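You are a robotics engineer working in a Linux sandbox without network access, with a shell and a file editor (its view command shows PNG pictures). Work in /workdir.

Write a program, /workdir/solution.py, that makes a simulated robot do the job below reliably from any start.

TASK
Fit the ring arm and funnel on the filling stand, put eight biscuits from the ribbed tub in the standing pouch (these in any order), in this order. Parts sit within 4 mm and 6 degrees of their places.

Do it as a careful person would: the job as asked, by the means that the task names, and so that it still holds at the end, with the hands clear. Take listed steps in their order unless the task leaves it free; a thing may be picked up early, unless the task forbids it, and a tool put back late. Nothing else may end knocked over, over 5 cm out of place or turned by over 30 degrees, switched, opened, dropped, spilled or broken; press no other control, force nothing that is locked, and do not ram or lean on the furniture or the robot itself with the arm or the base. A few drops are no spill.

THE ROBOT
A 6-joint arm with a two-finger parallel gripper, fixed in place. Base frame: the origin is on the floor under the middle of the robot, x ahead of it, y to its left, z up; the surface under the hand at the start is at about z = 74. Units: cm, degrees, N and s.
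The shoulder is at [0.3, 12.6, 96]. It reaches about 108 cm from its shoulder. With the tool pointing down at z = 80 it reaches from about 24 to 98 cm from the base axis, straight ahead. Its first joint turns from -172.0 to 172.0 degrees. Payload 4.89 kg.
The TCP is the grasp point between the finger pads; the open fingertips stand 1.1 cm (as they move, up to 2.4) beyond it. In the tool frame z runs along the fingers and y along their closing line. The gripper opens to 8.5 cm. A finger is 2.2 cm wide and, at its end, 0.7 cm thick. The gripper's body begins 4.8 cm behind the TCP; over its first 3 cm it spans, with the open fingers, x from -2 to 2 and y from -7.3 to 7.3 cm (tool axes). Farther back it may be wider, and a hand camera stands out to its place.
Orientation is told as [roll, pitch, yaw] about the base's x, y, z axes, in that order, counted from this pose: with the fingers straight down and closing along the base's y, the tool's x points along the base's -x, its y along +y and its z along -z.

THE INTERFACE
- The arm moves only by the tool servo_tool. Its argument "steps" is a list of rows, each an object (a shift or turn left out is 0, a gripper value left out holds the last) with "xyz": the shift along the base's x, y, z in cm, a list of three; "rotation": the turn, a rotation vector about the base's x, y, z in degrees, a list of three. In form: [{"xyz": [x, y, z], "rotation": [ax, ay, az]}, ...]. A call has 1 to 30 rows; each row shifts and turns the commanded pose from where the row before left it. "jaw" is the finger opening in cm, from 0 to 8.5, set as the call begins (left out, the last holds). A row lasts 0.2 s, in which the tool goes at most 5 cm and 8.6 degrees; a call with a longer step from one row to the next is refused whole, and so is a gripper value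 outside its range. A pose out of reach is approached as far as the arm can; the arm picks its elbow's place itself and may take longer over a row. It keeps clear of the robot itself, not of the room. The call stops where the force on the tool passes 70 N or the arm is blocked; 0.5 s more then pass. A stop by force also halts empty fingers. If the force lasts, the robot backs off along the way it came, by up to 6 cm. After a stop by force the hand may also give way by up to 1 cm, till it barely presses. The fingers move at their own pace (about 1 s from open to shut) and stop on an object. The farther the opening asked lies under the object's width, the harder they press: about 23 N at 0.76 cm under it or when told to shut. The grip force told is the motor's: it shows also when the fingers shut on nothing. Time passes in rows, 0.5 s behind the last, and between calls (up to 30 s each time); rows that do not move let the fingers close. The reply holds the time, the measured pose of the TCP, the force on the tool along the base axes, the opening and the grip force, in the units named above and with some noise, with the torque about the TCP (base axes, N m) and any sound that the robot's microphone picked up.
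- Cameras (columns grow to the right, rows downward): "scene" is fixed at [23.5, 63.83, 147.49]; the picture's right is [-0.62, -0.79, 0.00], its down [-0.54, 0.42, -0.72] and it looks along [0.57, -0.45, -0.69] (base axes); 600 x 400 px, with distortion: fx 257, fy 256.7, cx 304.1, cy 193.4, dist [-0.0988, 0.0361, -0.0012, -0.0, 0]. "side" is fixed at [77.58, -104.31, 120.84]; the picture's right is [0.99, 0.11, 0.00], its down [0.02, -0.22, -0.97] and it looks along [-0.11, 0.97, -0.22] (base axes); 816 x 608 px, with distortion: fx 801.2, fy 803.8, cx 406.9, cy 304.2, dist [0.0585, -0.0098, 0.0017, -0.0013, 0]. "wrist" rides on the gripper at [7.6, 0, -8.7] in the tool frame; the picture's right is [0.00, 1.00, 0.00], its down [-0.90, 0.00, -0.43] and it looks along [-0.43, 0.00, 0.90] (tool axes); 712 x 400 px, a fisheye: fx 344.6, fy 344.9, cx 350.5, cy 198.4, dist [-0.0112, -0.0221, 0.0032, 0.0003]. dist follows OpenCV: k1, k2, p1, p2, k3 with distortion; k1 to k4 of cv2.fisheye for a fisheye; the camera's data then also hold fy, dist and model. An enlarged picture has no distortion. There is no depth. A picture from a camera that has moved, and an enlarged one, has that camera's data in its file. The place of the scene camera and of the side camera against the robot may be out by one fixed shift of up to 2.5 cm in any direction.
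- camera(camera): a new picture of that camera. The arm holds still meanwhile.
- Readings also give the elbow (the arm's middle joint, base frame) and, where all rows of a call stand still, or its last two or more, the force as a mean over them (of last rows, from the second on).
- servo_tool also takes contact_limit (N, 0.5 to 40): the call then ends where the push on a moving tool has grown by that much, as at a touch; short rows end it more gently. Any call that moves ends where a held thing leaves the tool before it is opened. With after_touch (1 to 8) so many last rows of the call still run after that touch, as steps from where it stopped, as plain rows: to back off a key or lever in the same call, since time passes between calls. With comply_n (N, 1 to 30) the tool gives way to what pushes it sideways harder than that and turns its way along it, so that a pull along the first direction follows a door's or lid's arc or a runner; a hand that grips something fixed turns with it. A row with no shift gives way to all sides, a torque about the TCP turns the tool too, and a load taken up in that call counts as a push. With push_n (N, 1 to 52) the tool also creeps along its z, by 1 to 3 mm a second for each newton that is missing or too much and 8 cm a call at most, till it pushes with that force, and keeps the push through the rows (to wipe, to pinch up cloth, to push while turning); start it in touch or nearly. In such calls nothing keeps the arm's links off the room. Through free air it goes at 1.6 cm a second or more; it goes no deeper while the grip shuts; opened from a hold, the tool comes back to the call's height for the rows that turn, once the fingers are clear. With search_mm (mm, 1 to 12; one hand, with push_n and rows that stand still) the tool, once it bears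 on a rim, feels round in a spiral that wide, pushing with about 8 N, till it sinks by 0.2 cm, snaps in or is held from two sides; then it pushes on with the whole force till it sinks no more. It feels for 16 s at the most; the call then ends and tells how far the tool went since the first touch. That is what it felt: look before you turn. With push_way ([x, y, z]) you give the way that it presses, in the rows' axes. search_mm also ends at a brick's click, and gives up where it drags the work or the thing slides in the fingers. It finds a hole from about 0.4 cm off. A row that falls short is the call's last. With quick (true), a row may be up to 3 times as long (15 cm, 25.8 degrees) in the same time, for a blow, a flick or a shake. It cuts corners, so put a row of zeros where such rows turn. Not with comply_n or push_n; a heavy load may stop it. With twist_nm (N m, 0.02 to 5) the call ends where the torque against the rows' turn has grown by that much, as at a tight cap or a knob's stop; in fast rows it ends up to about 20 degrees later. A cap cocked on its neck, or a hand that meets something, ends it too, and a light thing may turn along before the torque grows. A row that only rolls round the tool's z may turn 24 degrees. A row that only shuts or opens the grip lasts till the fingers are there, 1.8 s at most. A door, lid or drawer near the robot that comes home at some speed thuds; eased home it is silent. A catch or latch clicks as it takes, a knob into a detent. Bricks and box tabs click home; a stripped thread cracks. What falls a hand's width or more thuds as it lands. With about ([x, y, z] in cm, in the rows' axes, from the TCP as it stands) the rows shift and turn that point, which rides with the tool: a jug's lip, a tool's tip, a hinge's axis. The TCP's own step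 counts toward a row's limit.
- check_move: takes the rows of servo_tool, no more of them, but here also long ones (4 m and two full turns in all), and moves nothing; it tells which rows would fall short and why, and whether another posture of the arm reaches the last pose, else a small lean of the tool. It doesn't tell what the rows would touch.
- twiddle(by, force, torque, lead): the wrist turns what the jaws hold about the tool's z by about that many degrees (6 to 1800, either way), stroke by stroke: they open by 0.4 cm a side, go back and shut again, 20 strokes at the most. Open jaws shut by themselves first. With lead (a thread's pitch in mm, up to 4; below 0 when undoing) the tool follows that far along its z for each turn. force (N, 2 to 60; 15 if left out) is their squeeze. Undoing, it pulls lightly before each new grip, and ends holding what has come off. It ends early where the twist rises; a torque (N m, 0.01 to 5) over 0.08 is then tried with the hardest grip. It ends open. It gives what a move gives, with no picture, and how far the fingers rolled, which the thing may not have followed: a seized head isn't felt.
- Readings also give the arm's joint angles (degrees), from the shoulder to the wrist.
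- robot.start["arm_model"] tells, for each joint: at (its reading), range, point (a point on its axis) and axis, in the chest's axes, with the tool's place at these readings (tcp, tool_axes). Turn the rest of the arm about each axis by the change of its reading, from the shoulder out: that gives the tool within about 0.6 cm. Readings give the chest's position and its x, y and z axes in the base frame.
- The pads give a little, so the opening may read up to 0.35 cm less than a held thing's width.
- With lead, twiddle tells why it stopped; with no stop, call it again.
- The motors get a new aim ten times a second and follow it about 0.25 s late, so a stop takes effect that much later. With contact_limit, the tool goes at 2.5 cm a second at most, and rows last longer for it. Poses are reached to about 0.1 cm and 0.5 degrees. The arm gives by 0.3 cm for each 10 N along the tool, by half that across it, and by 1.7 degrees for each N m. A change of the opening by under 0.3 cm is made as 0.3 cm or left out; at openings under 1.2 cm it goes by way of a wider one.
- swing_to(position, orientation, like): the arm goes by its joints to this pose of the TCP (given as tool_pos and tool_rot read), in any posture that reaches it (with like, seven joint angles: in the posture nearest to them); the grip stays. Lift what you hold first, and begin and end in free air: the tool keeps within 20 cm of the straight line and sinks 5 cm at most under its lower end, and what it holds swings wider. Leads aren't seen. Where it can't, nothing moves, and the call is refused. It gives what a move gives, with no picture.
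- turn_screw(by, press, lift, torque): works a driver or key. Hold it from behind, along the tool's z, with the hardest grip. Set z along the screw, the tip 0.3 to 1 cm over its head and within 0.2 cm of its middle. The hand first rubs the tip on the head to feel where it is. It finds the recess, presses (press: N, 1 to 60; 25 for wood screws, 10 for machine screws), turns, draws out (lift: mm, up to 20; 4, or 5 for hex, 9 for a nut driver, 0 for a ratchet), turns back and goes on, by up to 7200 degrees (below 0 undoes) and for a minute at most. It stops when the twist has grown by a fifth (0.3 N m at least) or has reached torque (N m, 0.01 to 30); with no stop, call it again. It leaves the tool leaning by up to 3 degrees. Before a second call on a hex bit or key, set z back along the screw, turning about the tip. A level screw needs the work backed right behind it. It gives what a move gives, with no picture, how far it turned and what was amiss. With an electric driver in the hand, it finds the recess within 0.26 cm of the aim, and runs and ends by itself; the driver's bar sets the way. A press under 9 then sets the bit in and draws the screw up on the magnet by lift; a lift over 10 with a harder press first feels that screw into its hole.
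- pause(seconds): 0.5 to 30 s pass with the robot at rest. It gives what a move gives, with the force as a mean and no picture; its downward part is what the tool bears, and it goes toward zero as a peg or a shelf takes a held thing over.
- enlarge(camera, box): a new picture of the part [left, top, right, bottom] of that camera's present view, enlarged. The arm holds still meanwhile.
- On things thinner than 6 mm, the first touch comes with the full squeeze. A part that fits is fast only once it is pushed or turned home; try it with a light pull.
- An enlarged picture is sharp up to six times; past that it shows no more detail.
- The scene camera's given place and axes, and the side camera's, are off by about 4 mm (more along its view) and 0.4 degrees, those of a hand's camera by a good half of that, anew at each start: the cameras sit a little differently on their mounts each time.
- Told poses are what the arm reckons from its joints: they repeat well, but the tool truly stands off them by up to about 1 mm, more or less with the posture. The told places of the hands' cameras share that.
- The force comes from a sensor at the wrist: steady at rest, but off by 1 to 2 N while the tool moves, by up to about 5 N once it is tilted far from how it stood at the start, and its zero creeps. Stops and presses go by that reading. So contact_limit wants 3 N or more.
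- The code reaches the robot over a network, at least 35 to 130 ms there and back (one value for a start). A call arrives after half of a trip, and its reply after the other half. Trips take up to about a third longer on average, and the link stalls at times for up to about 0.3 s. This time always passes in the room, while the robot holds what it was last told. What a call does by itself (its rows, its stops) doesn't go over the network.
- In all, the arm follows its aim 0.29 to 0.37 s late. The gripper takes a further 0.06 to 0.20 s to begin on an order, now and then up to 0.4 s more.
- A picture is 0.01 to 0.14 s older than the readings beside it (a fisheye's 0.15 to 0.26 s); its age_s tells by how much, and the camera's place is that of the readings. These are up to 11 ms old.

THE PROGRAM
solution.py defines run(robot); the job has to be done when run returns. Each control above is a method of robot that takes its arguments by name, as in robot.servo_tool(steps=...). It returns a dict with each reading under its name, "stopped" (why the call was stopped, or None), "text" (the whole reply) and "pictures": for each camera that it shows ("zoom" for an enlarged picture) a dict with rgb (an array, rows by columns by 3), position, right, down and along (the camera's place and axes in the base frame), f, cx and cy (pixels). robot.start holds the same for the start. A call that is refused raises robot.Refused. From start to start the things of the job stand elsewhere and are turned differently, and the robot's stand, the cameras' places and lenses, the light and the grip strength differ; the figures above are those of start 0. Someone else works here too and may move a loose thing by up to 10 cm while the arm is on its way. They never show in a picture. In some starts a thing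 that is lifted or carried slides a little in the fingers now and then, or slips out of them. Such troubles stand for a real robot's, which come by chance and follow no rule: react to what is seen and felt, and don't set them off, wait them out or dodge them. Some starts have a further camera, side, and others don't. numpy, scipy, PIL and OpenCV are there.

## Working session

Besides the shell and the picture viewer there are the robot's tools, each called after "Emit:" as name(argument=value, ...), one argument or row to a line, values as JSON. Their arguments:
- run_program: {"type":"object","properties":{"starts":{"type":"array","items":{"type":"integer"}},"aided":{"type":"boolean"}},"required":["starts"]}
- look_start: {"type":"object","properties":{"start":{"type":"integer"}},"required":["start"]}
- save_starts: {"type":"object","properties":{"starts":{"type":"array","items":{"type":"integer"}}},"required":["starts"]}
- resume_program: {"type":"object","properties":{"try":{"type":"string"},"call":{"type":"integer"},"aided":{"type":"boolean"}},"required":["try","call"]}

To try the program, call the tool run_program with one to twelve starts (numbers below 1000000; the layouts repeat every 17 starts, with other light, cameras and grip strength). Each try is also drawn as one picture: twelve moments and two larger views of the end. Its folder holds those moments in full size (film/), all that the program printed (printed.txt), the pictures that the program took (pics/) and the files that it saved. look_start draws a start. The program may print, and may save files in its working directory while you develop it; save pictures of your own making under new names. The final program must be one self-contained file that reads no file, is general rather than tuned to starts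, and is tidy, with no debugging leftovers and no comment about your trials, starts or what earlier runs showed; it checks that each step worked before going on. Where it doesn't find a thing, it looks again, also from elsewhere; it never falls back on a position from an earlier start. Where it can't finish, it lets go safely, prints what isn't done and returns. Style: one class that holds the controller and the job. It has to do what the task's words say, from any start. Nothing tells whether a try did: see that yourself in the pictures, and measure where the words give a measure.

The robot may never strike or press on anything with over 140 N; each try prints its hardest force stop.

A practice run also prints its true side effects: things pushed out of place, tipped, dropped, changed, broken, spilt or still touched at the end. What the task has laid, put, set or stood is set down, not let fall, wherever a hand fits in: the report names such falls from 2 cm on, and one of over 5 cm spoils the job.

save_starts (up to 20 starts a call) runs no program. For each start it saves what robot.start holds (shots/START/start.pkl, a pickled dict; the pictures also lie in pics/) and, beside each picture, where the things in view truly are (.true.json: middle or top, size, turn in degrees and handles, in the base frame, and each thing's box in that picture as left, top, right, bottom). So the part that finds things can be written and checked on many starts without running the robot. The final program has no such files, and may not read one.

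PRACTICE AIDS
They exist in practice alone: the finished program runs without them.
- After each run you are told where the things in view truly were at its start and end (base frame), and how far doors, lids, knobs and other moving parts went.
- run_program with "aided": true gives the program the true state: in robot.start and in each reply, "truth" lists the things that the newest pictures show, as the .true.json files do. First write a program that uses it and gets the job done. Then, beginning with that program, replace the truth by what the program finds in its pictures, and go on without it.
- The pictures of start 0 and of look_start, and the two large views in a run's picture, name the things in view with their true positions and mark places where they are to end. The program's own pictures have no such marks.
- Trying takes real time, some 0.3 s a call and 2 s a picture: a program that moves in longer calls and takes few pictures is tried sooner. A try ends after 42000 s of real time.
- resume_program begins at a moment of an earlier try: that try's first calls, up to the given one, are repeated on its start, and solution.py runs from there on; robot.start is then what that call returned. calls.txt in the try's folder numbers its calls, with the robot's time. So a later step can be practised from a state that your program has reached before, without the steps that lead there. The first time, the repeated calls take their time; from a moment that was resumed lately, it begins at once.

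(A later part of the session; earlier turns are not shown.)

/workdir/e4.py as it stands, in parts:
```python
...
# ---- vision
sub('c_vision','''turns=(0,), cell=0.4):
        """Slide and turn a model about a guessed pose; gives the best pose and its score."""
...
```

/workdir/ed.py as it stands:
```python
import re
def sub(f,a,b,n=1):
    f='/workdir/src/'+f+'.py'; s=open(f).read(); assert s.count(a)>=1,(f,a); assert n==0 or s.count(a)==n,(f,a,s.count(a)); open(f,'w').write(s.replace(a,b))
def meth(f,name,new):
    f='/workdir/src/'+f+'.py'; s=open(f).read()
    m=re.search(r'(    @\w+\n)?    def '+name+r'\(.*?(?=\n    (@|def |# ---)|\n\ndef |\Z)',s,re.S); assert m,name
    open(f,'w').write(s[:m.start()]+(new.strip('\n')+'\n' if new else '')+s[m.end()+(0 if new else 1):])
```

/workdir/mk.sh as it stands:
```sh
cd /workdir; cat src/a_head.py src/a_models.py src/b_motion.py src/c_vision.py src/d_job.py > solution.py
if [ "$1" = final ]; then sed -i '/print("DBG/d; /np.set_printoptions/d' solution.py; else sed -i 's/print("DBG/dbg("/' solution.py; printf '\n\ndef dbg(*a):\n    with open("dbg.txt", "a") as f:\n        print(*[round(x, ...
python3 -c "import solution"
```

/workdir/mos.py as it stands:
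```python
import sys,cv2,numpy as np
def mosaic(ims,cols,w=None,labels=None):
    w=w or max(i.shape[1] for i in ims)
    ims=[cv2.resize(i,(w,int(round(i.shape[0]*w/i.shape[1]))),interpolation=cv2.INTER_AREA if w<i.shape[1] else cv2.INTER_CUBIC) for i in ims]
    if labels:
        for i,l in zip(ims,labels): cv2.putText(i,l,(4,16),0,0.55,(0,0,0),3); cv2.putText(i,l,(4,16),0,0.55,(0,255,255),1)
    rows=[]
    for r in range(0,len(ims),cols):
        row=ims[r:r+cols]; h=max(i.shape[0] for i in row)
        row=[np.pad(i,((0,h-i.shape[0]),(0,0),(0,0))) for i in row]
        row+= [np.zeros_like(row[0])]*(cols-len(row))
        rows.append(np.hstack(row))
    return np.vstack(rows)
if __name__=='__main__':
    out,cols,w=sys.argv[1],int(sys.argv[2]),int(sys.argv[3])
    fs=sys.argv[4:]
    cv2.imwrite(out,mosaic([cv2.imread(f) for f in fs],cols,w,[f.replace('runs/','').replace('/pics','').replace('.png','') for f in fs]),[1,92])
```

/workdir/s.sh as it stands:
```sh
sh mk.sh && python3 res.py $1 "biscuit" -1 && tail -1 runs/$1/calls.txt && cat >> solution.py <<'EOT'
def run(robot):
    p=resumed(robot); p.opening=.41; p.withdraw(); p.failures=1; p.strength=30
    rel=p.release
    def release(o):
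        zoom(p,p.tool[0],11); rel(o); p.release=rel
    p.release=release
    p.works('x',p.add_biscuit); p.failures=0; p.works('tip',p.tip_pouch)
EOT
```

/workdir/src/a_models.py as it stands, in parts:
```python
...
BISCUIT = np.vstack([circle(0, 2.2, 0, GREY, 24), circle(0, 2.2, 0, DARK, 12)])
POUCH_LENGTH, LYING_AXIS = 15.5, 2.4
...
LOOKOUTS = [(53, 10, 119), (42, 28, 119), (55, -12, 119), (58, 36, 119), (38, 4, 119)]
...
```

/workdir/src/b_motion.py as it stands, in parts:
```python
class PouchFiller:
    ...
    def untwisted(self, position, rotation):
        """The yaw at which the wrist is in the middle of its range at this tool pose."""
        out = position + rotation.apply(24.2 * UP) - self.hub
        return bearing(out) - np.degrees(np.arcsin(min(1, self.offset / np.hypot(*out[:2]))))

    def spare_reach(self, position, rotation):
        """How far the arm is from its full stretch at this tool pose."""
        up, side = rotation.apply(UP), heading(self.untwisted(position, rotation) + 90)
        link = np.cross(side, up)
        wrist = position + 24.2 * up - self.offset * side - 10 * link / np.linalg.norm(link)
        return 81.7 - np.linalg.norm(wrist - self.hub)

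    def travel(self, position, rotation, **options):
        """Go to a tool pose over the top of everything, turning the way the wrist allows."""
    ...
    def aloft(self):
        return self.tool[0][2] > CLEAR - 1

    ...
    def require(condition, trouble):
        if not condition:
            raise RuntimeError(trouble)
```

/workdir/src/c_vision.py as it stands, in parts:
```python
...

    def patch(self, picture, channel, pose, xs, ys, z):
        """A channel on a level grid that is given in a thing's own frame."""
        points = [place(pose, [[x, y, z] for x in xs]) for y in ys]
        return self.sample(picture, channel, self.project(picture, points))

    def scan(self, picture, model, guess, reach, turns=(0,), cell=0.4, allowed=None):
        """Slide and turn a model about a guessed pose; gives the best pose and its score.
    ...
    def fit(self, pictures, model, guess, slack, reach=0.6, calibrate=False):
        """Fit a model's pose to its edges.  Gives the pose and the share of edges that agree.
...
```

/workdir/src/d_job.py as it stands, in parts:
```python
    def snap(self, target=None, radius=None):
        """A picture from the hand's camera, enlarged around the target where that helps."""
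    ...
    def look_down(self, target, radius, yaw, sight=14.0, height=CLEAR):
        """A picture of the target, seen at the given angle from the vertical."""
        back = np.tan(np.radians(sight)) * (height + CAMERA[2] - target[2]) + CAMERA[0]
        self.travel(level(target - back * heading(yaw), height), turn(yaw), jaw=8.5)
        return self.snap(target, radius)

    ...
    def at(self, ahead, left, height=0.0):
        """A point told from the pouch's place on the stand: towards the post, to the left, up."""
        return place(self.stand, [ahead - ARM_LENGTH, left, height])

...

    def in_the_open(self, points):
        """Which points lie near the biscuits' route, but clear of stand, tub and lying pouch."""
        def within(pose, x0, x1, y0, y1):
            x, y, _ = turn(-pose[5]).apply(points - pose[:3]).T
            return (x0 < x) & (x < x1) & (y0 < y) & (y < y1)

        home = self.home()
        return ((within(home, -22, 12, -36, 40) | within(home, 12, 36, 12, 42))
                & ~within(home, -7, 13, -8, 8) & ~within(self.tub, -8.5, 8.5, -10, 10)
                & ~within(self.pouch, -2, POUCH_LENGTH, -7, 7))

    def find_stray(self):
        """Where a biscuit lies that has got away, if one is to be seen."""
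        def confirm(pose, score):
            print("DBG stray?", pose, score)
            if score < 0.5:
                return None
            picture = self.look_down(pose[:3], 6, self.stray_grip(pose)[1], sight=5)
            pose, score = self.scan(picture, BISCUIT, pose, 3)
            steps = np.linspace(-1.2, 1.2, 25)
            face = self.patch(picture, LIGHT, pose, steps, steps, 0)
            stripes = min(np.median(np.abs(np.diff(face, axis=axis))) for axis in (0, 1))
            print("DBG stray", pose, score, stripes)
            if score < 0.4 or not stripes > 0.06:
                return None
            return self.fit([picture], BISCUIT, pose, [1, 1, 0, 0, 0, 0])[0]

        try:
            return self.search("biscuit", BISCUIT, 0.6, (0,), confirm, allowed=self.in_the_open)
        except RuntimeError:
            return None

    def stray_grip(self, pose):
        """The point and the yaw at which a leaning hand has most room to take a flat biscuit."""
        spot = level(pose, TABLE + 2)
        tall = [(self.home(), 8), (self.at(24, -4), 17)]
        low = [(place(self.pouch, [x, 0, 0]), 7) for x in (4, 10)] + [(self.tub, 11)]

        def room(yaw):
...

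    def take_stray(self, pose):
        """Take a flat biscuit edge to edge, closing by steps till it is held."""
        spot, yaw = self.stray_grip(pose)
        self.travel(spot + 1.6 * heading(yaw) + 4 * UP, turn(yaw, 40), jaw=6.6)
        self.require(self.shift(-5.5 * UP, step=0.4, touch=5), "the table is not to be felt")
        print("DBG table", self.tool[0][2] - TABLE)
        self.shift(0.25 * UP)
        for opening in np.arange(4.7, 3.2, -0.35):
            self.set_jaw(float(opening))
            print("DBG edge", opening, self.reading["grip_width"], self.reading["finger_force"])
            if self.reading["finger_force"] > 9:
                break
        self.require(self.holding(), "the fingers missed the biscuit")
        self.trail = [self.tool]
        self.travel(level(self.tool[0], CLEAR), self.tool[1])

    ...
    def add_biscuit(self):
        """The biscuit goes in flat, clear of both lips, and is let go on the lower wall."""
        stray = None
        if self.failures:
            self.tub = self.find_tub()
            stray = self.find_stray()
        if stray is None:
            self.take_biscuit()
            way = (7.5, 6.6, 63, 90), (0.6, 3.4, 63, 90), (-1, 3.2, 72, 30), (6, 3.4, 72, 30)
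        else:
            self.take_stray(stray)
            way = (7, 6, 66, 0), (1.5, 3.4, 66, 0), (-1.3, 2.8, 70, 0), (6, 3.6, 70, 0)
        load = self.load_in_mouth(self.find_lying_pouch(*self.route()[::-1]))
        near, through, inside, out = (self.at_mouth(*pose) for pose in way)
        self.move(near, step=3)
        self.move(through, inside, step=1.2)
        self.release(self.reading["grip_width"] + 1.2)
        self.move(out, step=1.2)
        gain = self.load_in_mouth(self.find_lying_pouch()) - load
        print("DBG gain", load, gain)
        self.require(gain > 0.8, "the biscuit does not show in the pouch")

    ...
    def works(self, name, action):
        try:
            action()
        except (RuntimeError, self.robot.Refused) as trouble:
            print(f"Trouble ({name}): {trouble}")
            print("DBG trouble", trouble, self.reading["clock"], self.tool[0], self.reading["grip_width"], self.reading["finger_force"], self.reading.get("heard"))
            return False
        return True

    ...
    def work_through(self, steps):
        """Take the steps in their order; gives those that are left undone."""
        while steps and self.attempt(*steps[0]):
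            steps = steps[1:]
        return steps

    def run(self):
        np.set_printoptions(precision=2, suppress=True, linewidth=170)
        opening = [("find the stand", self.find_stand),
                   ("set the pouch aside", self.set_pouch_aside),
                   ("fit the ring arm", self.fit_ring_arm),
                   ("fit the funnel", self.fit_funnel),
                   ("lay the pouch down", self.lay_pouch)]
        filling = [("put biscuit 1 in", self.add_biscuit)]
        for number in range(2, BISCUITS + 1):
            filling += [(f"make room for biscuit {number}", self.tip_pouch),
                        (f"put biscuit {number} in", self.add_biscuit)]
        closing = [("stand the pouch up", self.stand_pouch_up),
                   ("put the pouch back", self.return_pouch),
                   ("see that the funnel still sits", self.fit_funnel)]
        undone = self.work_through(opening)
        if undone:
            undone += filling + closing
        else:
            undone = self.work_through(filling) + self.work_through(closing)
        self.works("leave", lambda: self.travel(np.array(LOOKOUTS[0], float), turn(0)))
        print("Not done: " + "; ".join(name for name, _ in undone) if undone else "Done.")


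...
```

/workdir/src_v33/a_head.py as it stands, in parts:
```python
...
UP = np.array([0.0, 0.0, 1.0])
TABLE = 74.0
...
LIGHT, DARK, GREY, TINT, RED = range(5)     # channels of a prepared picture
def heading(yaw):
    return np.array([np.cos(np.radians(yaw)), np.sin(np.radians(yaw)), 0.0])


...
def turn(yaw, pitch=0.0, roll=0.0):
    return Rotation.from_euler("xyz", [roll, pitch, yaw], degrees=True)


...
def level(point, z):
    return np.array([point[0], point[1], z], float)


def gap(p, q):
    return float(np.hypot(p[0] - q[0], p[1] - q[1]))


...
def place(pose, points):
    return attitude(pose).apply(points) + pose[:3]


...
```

View /workdir/v/a.jpg

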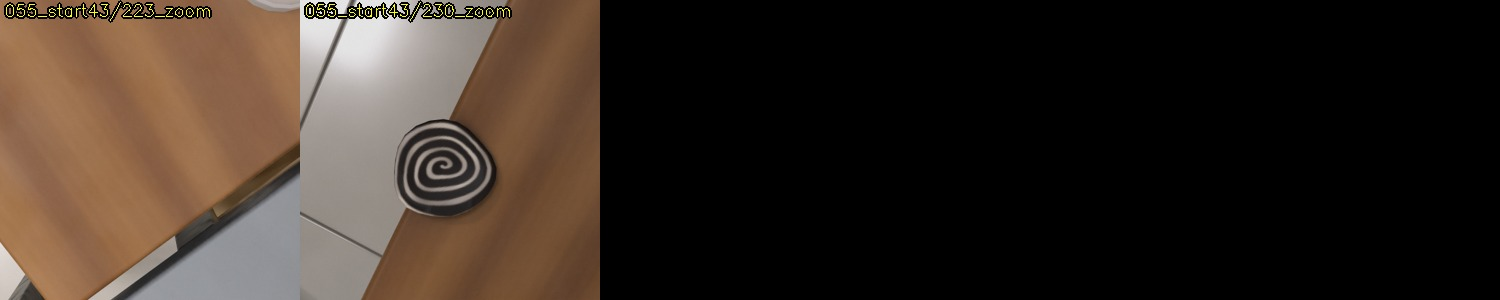

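```bash
cd /workdir; cat > e6.py <<'EOF'
from ed import *
sub('d_job','spot + 1.6 * heading(yaw) + 4 * UP','spot + 0.5 * heading(yaw) + 4 * UP')
sub('d_job','(7, 6, 66, 0), (1.5, 3.4, 66, 0), (-1.3, 2.8, 70, 0), (6, 3.6, 70, 0)','(7, 6, 66, 0), (1.5, 3.7, 66, 0), (-1.5, 3.2, 70, 0), (6, 3.8, 70, 0)')
sub('d_job','stripes = min(np.median(np.abs(np.diff(face, axis=axis))) for axis in (0, 1))','stripes = np.median(np.hypot(*np.gradient(face)))')
sub('d_job','stripes > 0.06','stripes > 0.08')
sub('d_job','''        undone = self.work_through(opening)
        if undone:
            undone += filling + closing
        else:
            undone = self.work_through(filling) + self.work_through(closing)
        self.works("leave", lambda: self.travel(np.array(LOOKOUTS[0], float), turn(0)))
''','''        undone = self.work_through(opening + filling + closing)
        if undone and undone[0] in filling and self.aloft():
            undone = undone[:-len(closing)] + self.work_through(closing)
        if self.aloft():
            self.works("leave", lambda: self.travel(np.array(LOOKOUTS[0], float), turn(0)))
''')
EOF
python3 e6.py; sed -i "s/    p.works('x',p.add_biscuit); p.failures=0; p.works('tip',p.tip_pouch)/    p.works('x',p.add_biscuit) and p.attempt('tip',p.tip_pouch)/" s.sh; sh s.sh 033_start43
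```

```text
 step put biscuit 4 in 316.9 call 168
178 335.2 s camera
```

Emit:
resume_program(
  try="033_start43",
  call=178,
)

```text
start 43: the program ran to its end; ended at 414 s after 49 calls; force stops 0; side effects: fill pouch was pushed out of place; picture: runs/056_start43/film.png
truly, at the start (base frame, cm): ring arm middle [48.1, 22.4, 75.9], turned 77.0 degrees; wide funnel middle [67.7, 45.8, 78.3], turned -106.0 degrees; biscuit middle [88.4, -1.7, 76.3], turned -46.0 degrees; standing pouch middle [67.9, 19.8, 82.0]; biscuit middle [81.0, 0.5, 76.3], turned -46.0 degrees; biscuit middle [89.8, 8.5, 76.4], turned -45.0 degrees; biscuit middle [86.3, 6.4, 76.3], turned -56.0 degrees; biscuit middle [91.4, 1.1, 76.3], turned -46.0 degrees; biscuit middle [85.0, -3.9, 76.3], turned -57.0 degrees; biscuit middle [84.0, 3.0, 76.4], turned -45.0 degrees; biscuit middle [93.8, 4.3, 76.3], turned -57.0 degrees
truly, at the end (base frame, cm): ring arm middle [69.7, 21.6, 95.2], turned -45.0 degrees; wide funnel middle [67.9, 19.9, 95.2], turned -101.0 degrees; biscuit middle [64.7, 42.1, 74.4], turned 33.0 degrees; standing pouch middle [61.7, 45.9, 76.9]; biscuit middle [65.5, 42.2, 75.3], turned 51.0 degrees; biscuit middle [63.0, 42.8, 75.2], turned 27.0 degrees; biscuit middle [61.4, 43.2, 74.6], turned -75.0 degrees; biscuit middle [91.4, 1.1, 76.3], turned -46.0 degrees; biscuit middle [85.0, -3.9, 76.3], turned -57.0 degrees; biscuit middle [93.8, 4.3, 76.3], turned -57.0 degrees; biscuit middle [88.4, -1.7, 76.3], turned -46.0 degrees; ring rest middle [48.0, 26.9, 75.0], turned -51.0 degrees; light switch rocker middle [69.6, 76.7, 124.3], turned to 7.0 degrees (shut -7.0, open 7.0)
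truly, parts that move: light switch rocker turns from -7 (shut) to 7 (open) degrees: 7 at the start, 7 to 7 on the way, 7 at the end
```

```bash
cd /workdir; cat runs/056_start43/dbg.txt; python3 mos.py v/a.jpg 5 300 $(ls runs/056_start43/pics/*zoom.png | tail -5)
```

```text
 room 13.44
 stray? [ 82.4 -14.8  74.6   0.    0.    0. ] 0.63
 stray [ 84.8 -17.6  74.6   0.    0.    0. ] 0.13 0.048398696
 stray? [71.4  3.2 74.6  0.   0.   0. ] 0.6
 stray [70.6  4.  74.6  0.   0.   0. ] 0.11 0.009146203
 stray? [60.8 -3.6 74.6  0.   0.   0. ] 0.66
 stray [60.8 -3.6 74.6  0.   0.   0. ] 0.58 0.45432794
 table 2.05
 edge 4.7 4.75 1.0
 edge 4.35 4.39 1.3
 edge 4.0 4.36 5.5
 edge 3.65 4.32 13.0
 lying [0.54 0.01 2.4 ] [  5.49   0.   124.08] 0.91 0.52
 lying [-0.02  0.22  2.4 ] [  5.45   0.   120.92] 0.89 0.57
 gain 0.0 8.86
 step tip 396.2
 state {'stand': [74.337, 26.319, 74.0, 0.0, 0.0, 44.96], 'bias': [-0.131, 0.186, 0.372, 0.054, 0.029, 0.013], 'tub': [87.2, 2.4, 74.0, 0.0, 0.0, -43.04], 'pouch': [66.057, 39.275, 76.4, 5.451, 0.0, 120.917], 'slots': [[-3.2, -6.1], [3.2, 6.1], [3.2, 2.03], [3.2, -2.03], [3.2, -6.1]], 'opening': 5.52, 'strength': 30}
 grasp 0.14 20.7
 lying [ 0.82 -0.06  2.4 ] [  0.51   0.   126.17] 0.92 0.45
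```

View /workdir/v/a.jpg

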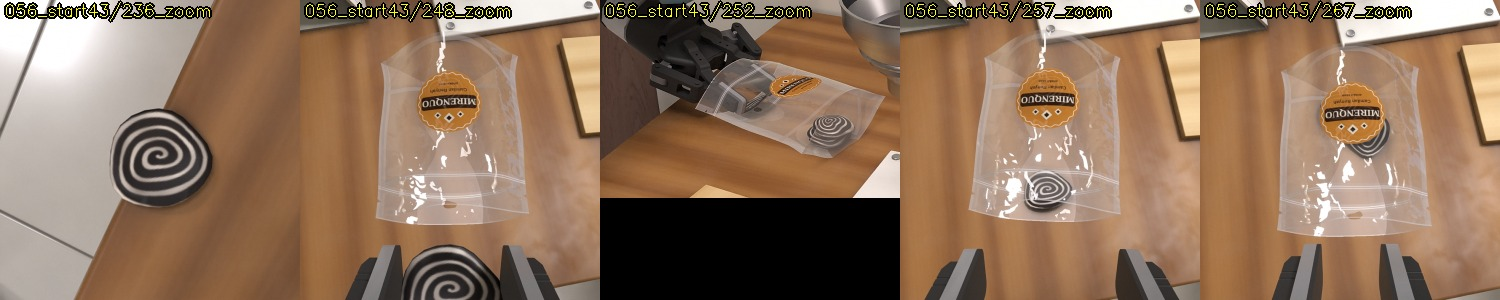

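```bash
cd /workdir; cat > e7.py <<'EOF'
from ed import *
meth('d_job','search','''
    def seek(self, model, height, turns, confirm, **options):
        """Scan the table from one lookout after another till `confirm` accepts a find."""
        for lookout in LOOKOUTS:
            if lookout not in self.surveys:
                self.travel(np.array(lookout, float), turn(0), jaw=8.5)
                self.surveys[lookout] = self.snap()
            middle = np.array([lookout[0] + 15, lookout[1], TABLE + height, 0, 0, 0])
            find = confirm(*self.scan(self.surveys[lookout], model, middle, 40, turns, **options))
            if find is not None:
                return find
        return None

    def search(self, name, *how, **options):
        find = self.seek(*how, **options)
        self.require(find is not None, f"the {name} is not to be seen")
        return find
''')
meth('d_job','in_the_open','''
    def in_the_open(self, points, ruled_out):
        """Which points lie near the biscuits' route, but clear of stand, tub and lying pouch."""
        def within(pose, x0, x1, y0, y1):
            x, y, _ = turn(-pose[5]).apply(points - pose[:3]).T
            return (x0 < x) & (x < x1) & (y0 < y) & (y < y1)

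        home = self.home()
        taken = [within(home, -7, 13, -8, 8), within(self.tub, -8.5, 8.5, -10, 10),
                 within(self.pouch, -2, POUCH_LENGTH, -7, 7),
                 *[within(pose, -2.5, 2.5, -2.5, 2.5) for pose in ruled_out]]
        near = within(home, -22, 12, -36, 40) | within(home, 12, 36, 12, 42)
        return near & ~np.any(taken, axis=0)
''')
meth('d_job','find_stray','''
    def find_stray(self):
        """Where a biscuit lies that has got away, if one is to be seen; its face is striped."""
        ruled_out = []

        def confirm(pose, score):
            print("DBG stray?", pose, score)
            if score < 0.5:
                return None
            ruled_out.append(pose)
            picture = self.look_down(pose[:3], 6, self.stray_grip(pose)[1], sight=5)
            pose, score = self.scan(picture, BISCUIT, pose, 3,
                                    allowed=lambda points: self.in_the_open(points, []))
            steps = np.linspace(-1.2, 1.2, 25)
            face = self.patch(picture, LIGHT, pose, steps, steps, 0)
            print("DBG stray", pose, score, np.median(np.hypot(*np.gradient(face))))
            if score > 0.4 and np.median(np.hypot(*np.gradient(face))) > 0.15:
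                return self.fit([picture], BISCUIT, pose, [1, 1, 0, 0, 0, 0])[0]
            return None

        for _ in range(2):
            stray = self.seek(BISCUIT, 0.6, (0,), confirm,
                              allowed=lambda points: self.in_the_open(points, ruled_out))
            if stray is not None:
                return stray
        return None
''')
EOF
python3 e7.py; sh s.sh 033_start44; tail -1 runs/033_start5[01]/calls.txt 2>/dev/null || tail -n1 runs/033_start5[01]/calls.txt
```

```text
 step put biscuit 8 in 543.4 call 276
290 569.7 s camera
==> runs/033_start50/calls.txt <==
294 556.7 s camera

==> runs/033_start51/calls.txt <==
126 237.1 s camera
```

Emit:
resume_program(
  try="033_start44",
  call=290,
)

```text
start 44: the program ran to its end; ended at 664 s after 54 calls; force stops 0; side effects: fill pouch was pushed out of place; picture: runs/057_start44/film.png
truly, at the start (base frame, cm): ring arm middle [47.4, 27.9, 76.4], turned -53.0 degrees; wide funnel middle [69.7, 42.9, 78.3], turned 146.0 degrees; biscuit middle [80.8, -9.8, 76.3], turned -55.0 degrees; standing pouch middle [71.4, 16.3, 82.0]; biscuit middle [87.0, -4.6, 76.3], turned -44.0 degrees; biscuit middle [85.2, 2.8, 76.4], turned -43.0 degrees; biscuit middle [79.5, -2.9, 76.4], turned -43.0 degrees; biscuit middle [89.2, -1.3, 76.3], turned -55.0 degrees; biscuit middle [81.7, 0.6, 76.3], turned -54.0 degrees; biscuit middle [76.6, -5.6, 76.3], turned -44.0 degrees; biscuit middle [84.1, -7.4, 76.3], turned -44.0 degrees; ring rest middle [47.3, 27.8, 75.0], turned -53.0 degrees
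truly, at the end (base frame, cm): ring arm middle [73.3, 18.1, 95.2], turned -45.0 degrees; wide funnel middle [71.4, 16.3, 95.2], turned 146.0 degrees; biscuit middle [67.9, 38.2, 74.4], turned 19.0 degrees; standing pouch middle [65.6, 42.9, 76.8]; biscuit middle [69.0, 39.6, 74.9], turned 27.0 degrees; biscuit middle [66.8, 42.4, 74.5], turned 46.0 degrees; biscuit middle [69.8, 39.2, 75.6], turned 27.0 degrees; biscuit middle [66.8, 37.0, 75.6], turned 97.0 degrees; biscuit middle [65.3, 40.0, 75.0], turned 26.0 degrees; biscuit middle [65.6, 38.4, 75.5], turned 43.0 degrees; biscuit middle [63.0, 44.6, 74.4], turned 152.0 degrees; ring rest middle [47.3, 27.8, 75.0], turned -53.0 degrees; light switch rocker middle [73.2, 73.2, 124.3], turned to 7.0 degrees (shut -7.0, open 7.0)
truly, parts that move: light switch rocker turns from -7 (shut) to 7 (open) degrees: 7 at the start, 7 to 7 on the way, 7 at the end
```

```bash
cd /workdir; grep -v state runs/057_start44/dbg.txt; sh s.sh 033_start50
```

```text
 room 8.83
 stray? [ 84.4 -15.2  74.6   0.    0.    0. ] 0.56
 stray [ 86.8 -12.8  74.6   0.    0.    0. ] 0.18 0.0107718
 stray? [73.4  2.4 74.6  0.   0.   0. ] 0.63
 stray [74.2  0.4 74.6  0.   0.   0. ] 0.16 0.010567066
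 stray? [86.  13.2 74.6  0.   0.   0. ] 0.53
 stray [83.2 15.6 74.6  0.   0.   0. ] 0.2 0.006472081
 stray? [55.8 52.4 74.6  0.   0.   0. ] 0.63
 stray [55.8 52.4 74.6  0.   0.   0. ] 0.81 0.47679636
 table 2.03
 edge 4.7 4.76 0.8
 edge 4.35 4.21 10.3
 lying [ 0.61 -0.07  2.4 ] [ -3.51   0.   120.77] 0.85 0.51
 lying [0.19 0.17 2.4 ] [ -3.38   0.   118.1 ] 0.87 0.52
 gain 4.29 8.48
 step tip 644.7
 grasp 0.16 20.2
 lying [ 0.93 -0.37  2.4 ] [ -5.54   0.   123.46] 0.84 0.53
 step put biscuit 8 in 535.3 call 283
294 556.7 s camera
```

Emit:
resume_program(
  try="033_start50",
  call=294,
)

```text
start 50: the program ran to its end; ended at 584 s after 16 calls; force stops 0; side effects: fill pouch was pushed out of place; fill biscuit was dropped, not set down; biscuit was let fall 11 cm into its place; picture: runs/058_start50/film.png
truly, at the start (base frame, cm): ring arm middle [41.3, 26.2, 76.4], turned -47.0 degrees; wide funnel middle [59.0, 44.2, 78.3], turned -21.0 degrees; biscuit middle [81.4, -3.8, 76.3], turned -53.0 degrees; standing pouch middle [64.3, 16.3, 82.0]; biscuit middle [80.9, 3.7, 76.4], turned -53.0 degrees; biscuit middle [74.5, -8.0, 76.3], turned -64.0 degrees; biscuit middle [77.1, 2.1, 76.3], turned -64.0 degrees; biscuit middle [74.4, -0.9, 76.4], turned -53.0 degrees; biscuit middle [71.1, -3.1, 76.3], turned -53.0 degrees; biscuit middle [84.2, -1.0, 76.3], turned -64.0 degrees; biscuit middle [78.2, -6.2, 76.3], turned -53.0 degrees; ring rest middle [44.0, 29.6, 75.0], turned -72.0 degrees
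truly, at the end (base frame, cm): ring arm middle [66.1, 18.1, 95.2], turned -45.0 degrees; wide funnel middle [64.2, 16.4, 95.1], turned -20.0 degrees; biscuit middle [61.0, 38.0, 74.4], turned 23.0 degrees; standing pouch middle [58.9, 42.6, 76.9]; biscuit middle [63.7, 39.3, 76.0], turned -44.0 degrees; biscuit middle [60.0, 37.4, 75.8], turned 15.0 degrees; biscuit middle [60.6, 41.7, 75.1], turned 10.0 degrees; biscuit middle [62.9, 39.1, 75.4], turned 30.0 degrees; biscuit middle [61.9, 38.3, 75.0], turned -8.0 degrees; biscuit middle [59.8, 41.9, 74.5], turned 45.0 degrees; biscuit middle [57.9, 26.4, 74.3], turned 82.0 degrees; ring rest middle [44.0, 29.6, 75.0], turned -72.0 degrees; leaflet middle [93.4, 26.2, 87.3], turned -41.0 degrees; ribbed tub middle [78.0, -2.1, 75.1], turned -54.0 degrees
truly, parts that move: light switch rocker turns from -7 (shut) to 7 (open) degrees: 7 at the start, 7 to 7 on the way, 7 at the end
Trouble (x): the fingers missed the biscuit
```

```bash
cd /workdir; grep -v state runs/058_start50/dbg.txt; python3 mos.py v/a.jpg 5 300 $(ls runs/057_start44/pics/*zoom.png | tail -5) $(ls runs/058_start50/pics/*zoom.png | tail -5)
```

```text
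 room 10.12
 stray? [57.2 26.4 74.6  0.   0.   0. ] 0.62
 stray [57.6 26.8 74.6  0.   0.   0. ] 0.76 0.47964048
 table 2.83
 edge 4.7 4.71 0.0
 edge 4.35 4.39 0.0
 edge 4.0 4.0 0.3
 edge 3.65 3.68 0.1
 edge 3.3 3.29 0.0
 trouble the fingers missed the biscuit 583.6 [57.75 27.12 77.02] 3.29 0.0 None
```

View /workdir/v/a.jpg

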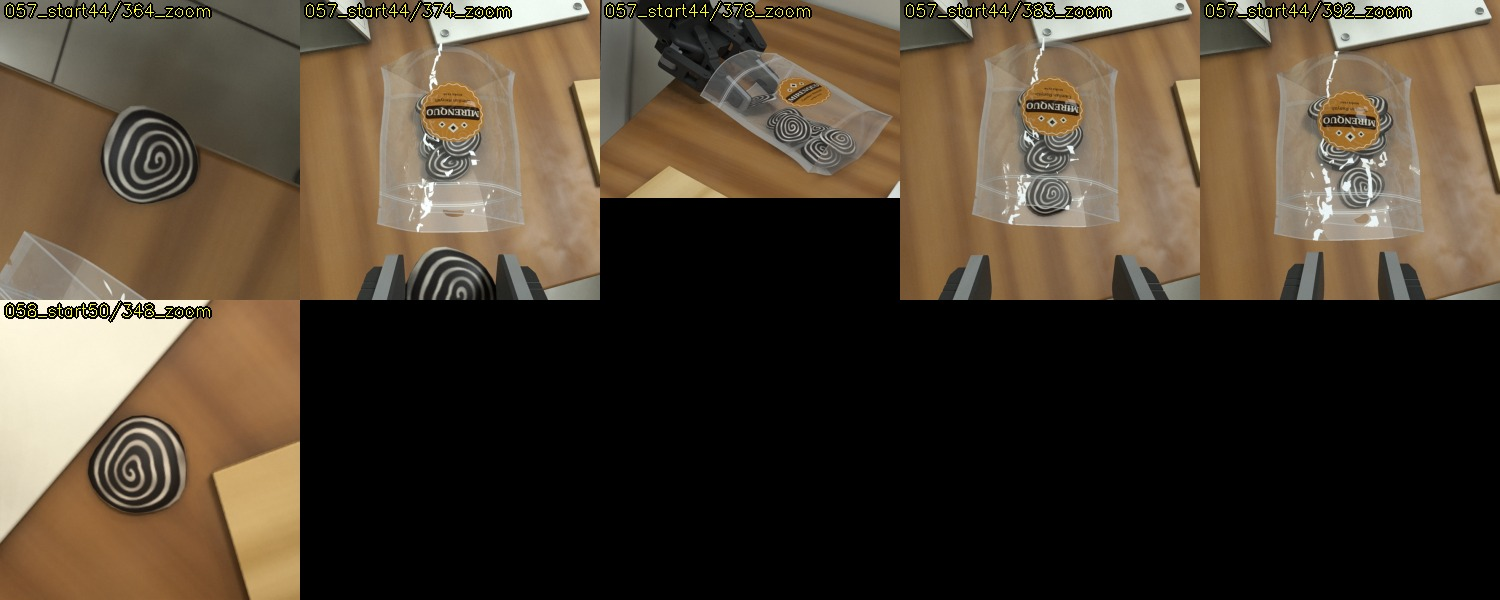

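```bash
cd /workdir; cat > e8.py <<'EOF'
from ed import *
meth('d_job','stray_grip','''
    def stray_yaw(self, picture, spot):
        """The way to lean the hand so that it has room and both fingers find level ground."""
        def ground(yaw, near, far):
            return self.patch(picture, LIGHT, np.r_[level(spot, TABLE), 0, 0, yaw],
                              np.linspace(near, far, 8), np.linspace(-1.3, 1.3, 8))

        def fault(yaw):
            body = spot + 11 * heading(yaw)
            room = min(self.spare_reach(spot + 7 * UP, turn(yaw, 40)) - 2,
                       gap(body, self.home()) - 14, gap(body, self.at(24, -4)) - 22,
                       gap(spot + 4 * heading(yaw), place(self.pouch, [8, 0, 0])) - 11)
            uneven = np.nanmean([np.abs(ground(yaw + side, 2.6, 4.8) - around) > 0.25
                                 for side in (90, -90)])
            return max(0, -room) + 4 * uneven + abs(yaw - straight) / 900

        around = np.nanmedian([ground(yaw, 2.6, 3) for yaw in range(0, 360, 45)])
        straight = self.untwisted(spot, turn(0))
        return min(straight + np.arange(-150, 151, 10), key=fault)
''')
sub('d_job','self.stray_grip(pose)[1], sight=5)','0, sight=5)')
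sub('d_job','''                return self.fit([picture], BISCUIT, pose, [1, 1, 0, 0, 0, 0])[0]
''','''                spot = self.fit([picture], BISCUIT, pose, [1, 1, 0, 0, 0, 0])[0][:3]
                return spot, self.stray_yaw(picture, spot)
''')
sub('d_job','''Where a biscuit lies that has got away, if one is to be seen; its face is striped.''','''Where and how to take a biscuit that has got away, if its striped face is seen.''')
sub('d_job','take_stray(self, pose)','take_stray(self, spot, yaw)')
sub('d_job','''        spot, yaw = self.stray_grip(pose)
        self.travel(spot + 0.5 * heading(yaw) + 4 * UP''','''        print("DBG take", spot, yaw)
        self.travel(spot + 0.5 * heading(yaw) + 5.4 * UP''')
sub('d_job','self.take_stray(stray)','self.take_stray(*stray)')
EOF
python3 e8.py; sh s.sh 033_start50
```

```text
 step put biscuit 8 in 535.3 call 283
294 556.7 s camera
```

Emit:
resume_program(
  try="033_start50",
  call=294,
)

```text
start 50: the program crashed; ended at 568 s after 8 calls; force stops 0; side effects: fill pouch was pushed out of place; fill biscuit was dropped, not set down; biscuit was let fall 11 cm into its place; picture: runs/059_start50/film.png
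truly, at the start (base frame, cm): ring arm middle [41.3, 26.2, 76.4], turned -47.0 degrees; wide funnel middle [59.0, 44.2, 78.3], turned -21.0 degrees; biscuit middle [81.4, -3.8, 76.3], turned -53.0 degrees; standing pouch middle [64.3, 16.3, 82.0]; biscuit middle [80.9, 3.7, 76.4], turned -53.0 degrees; biscuit middle [74.5, -8.0, 76.3], turned -64.0 degrees; biscuit middle [77.1, 2.1, 76.3], turned -64.0 degrees; biscuit middle [74.4, -0.9, 76.4], turned -53.0 degrees; biscuit middle [71.1, -3.1, 76.3], turned -53.0 degrees; biscuit middle [84.2, -1.0, 76.3], turned -64.0 degrees; biscuit middle [78.2, -6.2, 76.3], turned -53.0 degrees; ring rest middle [44.0, 29.6, 75.0], turned -72.0 degrees
truly, at the end (base frame, cm): ring arm middle [66.1, 18.1, 95.2], turned -45.0 degrees; wide funnel middle [64.2, 16.4, 95.1], turned -20.0 degrees; biscuit middle [61.0, 38.0, 74.4], turned 23.0 degrees; standing pouch middle [58.9, 42.7, 76.9]; biscuit middle [63.6, 39.3, 76.0], turned -44.0 degrees; biscuit middle [60.1, 37.4, 75.8], turned 15.0 degrees; biscuit middle [60.5, 41.7, 75.1], turned 10.0 degrees; biscuit middle [62.9, 39.1, 75.4], turned 30.0 degrees; biscuit middle [61.9, 38.3, 75.0], turned -8.0 degrees; biscuit middle [59.8, 41.9, 74.5], turned 45.0 degrees; biscuit middle [57.9, 26.4, 74.3], turned 82.0 degrees; ring rest middle [44.0, 29.6, 75.0], turned -72.0 degrees; leaflet middle [93.4, 26.2, 87.3], turned -41.0 degrees; ribbed tub middle [78.0, -2.1, 75.1], turned -54.0 degrees
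truly, parts that move: light switch rocker turns from -7 (shut) to 7 (open) degrees: 7 at the start, 7 to 7 on the way, 7 at the end
Traceback (most recent call last):
  File "solution.py", line 1038, in run
    p.works('x',p.add_biscuit) and p.attempt('tip',p.tip_pouch)
    ~~~~~~~^^^^^^^^^^^^^^^^^^^
  File "solution.py", line 964, in works
    action()
    ~~~~~~^^
  File "solution.py", line 943, in add_biscuit
    stray = self.find_stray()
  File "solution.py", line 886, in find_stray
    stray = self.seek(BISCUIT, 0.6, (0,), confirm,
  File "solution.py", line 430, in seek
    find = confirm(*self.scan(self.surveys[lookout], model, middle, 40, turns, **options))
  File "solution.py", line 882, in confirm
    return spot, self.stray_yaw(picture, spot)
                 ~~~~~~~~~~~~~~^^^^^^^^^^^^^^^
  File "solution.py", line 907, in stray_yaw
    around = np.nanmedian([ground(yaw, 2.6, 3) for yaw in range(0, 360, 45)])
                           ~~~~~~^^^^^^^^^^^^^
  File "solution.py", line 895, in ground
    return self.patch(picture, LIGHT, np.r_[level(spot, TABLE), 0, 0, yaw],
           ~~~~~~~~~~^^^^^^^^^^^^^^^^^^^^^^^^^^^^^^^^^^^^^^^^^^^^^^^^^^^^^^
TypeError: PouchFiller.patch() missing 1 required positional argument: 'z'
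```

```bash
cd /workdir; grep -v state runs/059_start50/dbg.txt; sh mk.sh
```

```text
 room 10.12
 stray? [57.2 26.4 74.6  0.   0.   0. ] 0.63
 stray [57.6 26.8 74.6  0.   0.   0. ] 0.79 0.470606
```

```bash
cd /workdir; python3 - <<'EOF'
from ed import *
sub('c_vision','pose, xs, ys, z):','pose, xs, ys, z=0.0):')
sub('d_job','steps, steps, 0)','steps, steps)')
sub('d_job','except (RuntimeError, self.robot.Refused)','except (RuntimeError, ValueError, self.robot.Refused)')
EOF
sh s.sh 033_start50
```

```text
 step put biscuit 8 in 535.3 call 283
294 556.7 s camera
```

Emit:
resume_program(
  try="033_start50",
  call=294,
)

```text
start 50: the program ran to its end; ended at 619 s after 37 calls; force stops 0; side effects: fill pouch was pushed out of place; picture: runs/060_start50/film.png
truly, at the start (base frame, cm): ring arm middle [41.3, 26.2, 76.4], turned -47.0 degrees; wide funnel middle [59.0, 44.2, 78.3], turned -21.0 degrees; biscuit middle [81.4, -3.8, 76.3], turned -53.0 degrees; standing pouch middle [64.3, 16.3, 82.0]; biscuit middle [80.9, 3.7, 76.4], turned -53.0 degrees; biscuit middle [74.5, -8.0, 76.3], turned -64.0 degrees; biscuit middle [77.1, 2.1, 76.3], turned -64.0 degrees; biscuit middle [74.4, -0.9, 76.4], turned -53.0 degrees; biscuit middle [71.1, -3.1, 76.3], turned -53.0 degrees; biscuit middle [84.2, -1.0, 76.3], turned -64.0 degrees; biscuit middle [78.2, -6.2, 76.3], turned -53.0 degrees; ring rest middle [44.0, 29.6, 75.0], turned -72.0 degrees
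truly, at the end (base frame, cm): ring arm middle [66.1, 18.1, 95.2], turned -45.0 degrees; wide funnel middle [64.2, 16.4, 95.1], turned -20.0 degrees; biscuit middle [61.1, 38.2, 74.4], turned 23.0 degrees; standing pouch middle [59.1, 42.9, 76.9]; biscuit middle [63.8, 39.5, 76.0], turned -44.0 degrees; biscuit middle [60.3, 37.6, 75.9], turned 19.0 degrees; biscuit middle [60.8, 41.8, 75.3], turned 19.0 degrees; biscuit middle [63.1, 39.4, 75.4], turned 31.0 degrees; biscuit middle [62.0, 38.5, 75.0], turned -9.0 degrees; biscuit middle [59.5, 42.2, 74.5], turned 46.0 degrees; biscuit middle [58.6, 41.1, 75.2], turned 102.0 degrees; ring rest middle [44.0, 29.6, 75.0], turned -72.0 degrees; light switch rocker middle [66.1, 73.2, 124.3], turned to 7.0 degrees (shut -7.0, open 7.0)
truly, parts that move: light switch rocker turns from -7 (shut) to 7 (open) degrees: 7 at the start, 7 to 7 on the way, 7 at the end
```

```bash
cd /workdir; grep -v state runs/060_start50/dbg.txt; sh mk.sh
```

```text
 room 10.12
 stray? [57.2 26.4 74.6  0.   0.   0. ] 0.63
 stray [57.6 26.8 74.6  0.   0.   0. ] 0.79 0.47493404
 take [57.76 26.7  74.6 ] 123.96
 table 2.04
 edge 4.7 4.76 0.8
 edge 4.35 4.16 7.0
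 edge 4.0 4.16 3.2
 edge 3.65 4.12 11.8
 lying [0.62 0.46 2.4 ] [  6.43   0.   116.13] 0.86 0.46
 lying [0.52 0.6  2.4 ] [  6.08   0.   112.49] 0.85 0.5
 gain 0.0 9.05
 step tip 600.5
 grasp 0.16 23.1
 lying [ 0.58 -0.17  2.4 ] [  5.96   0.   119.34] 0.93 0.6
```

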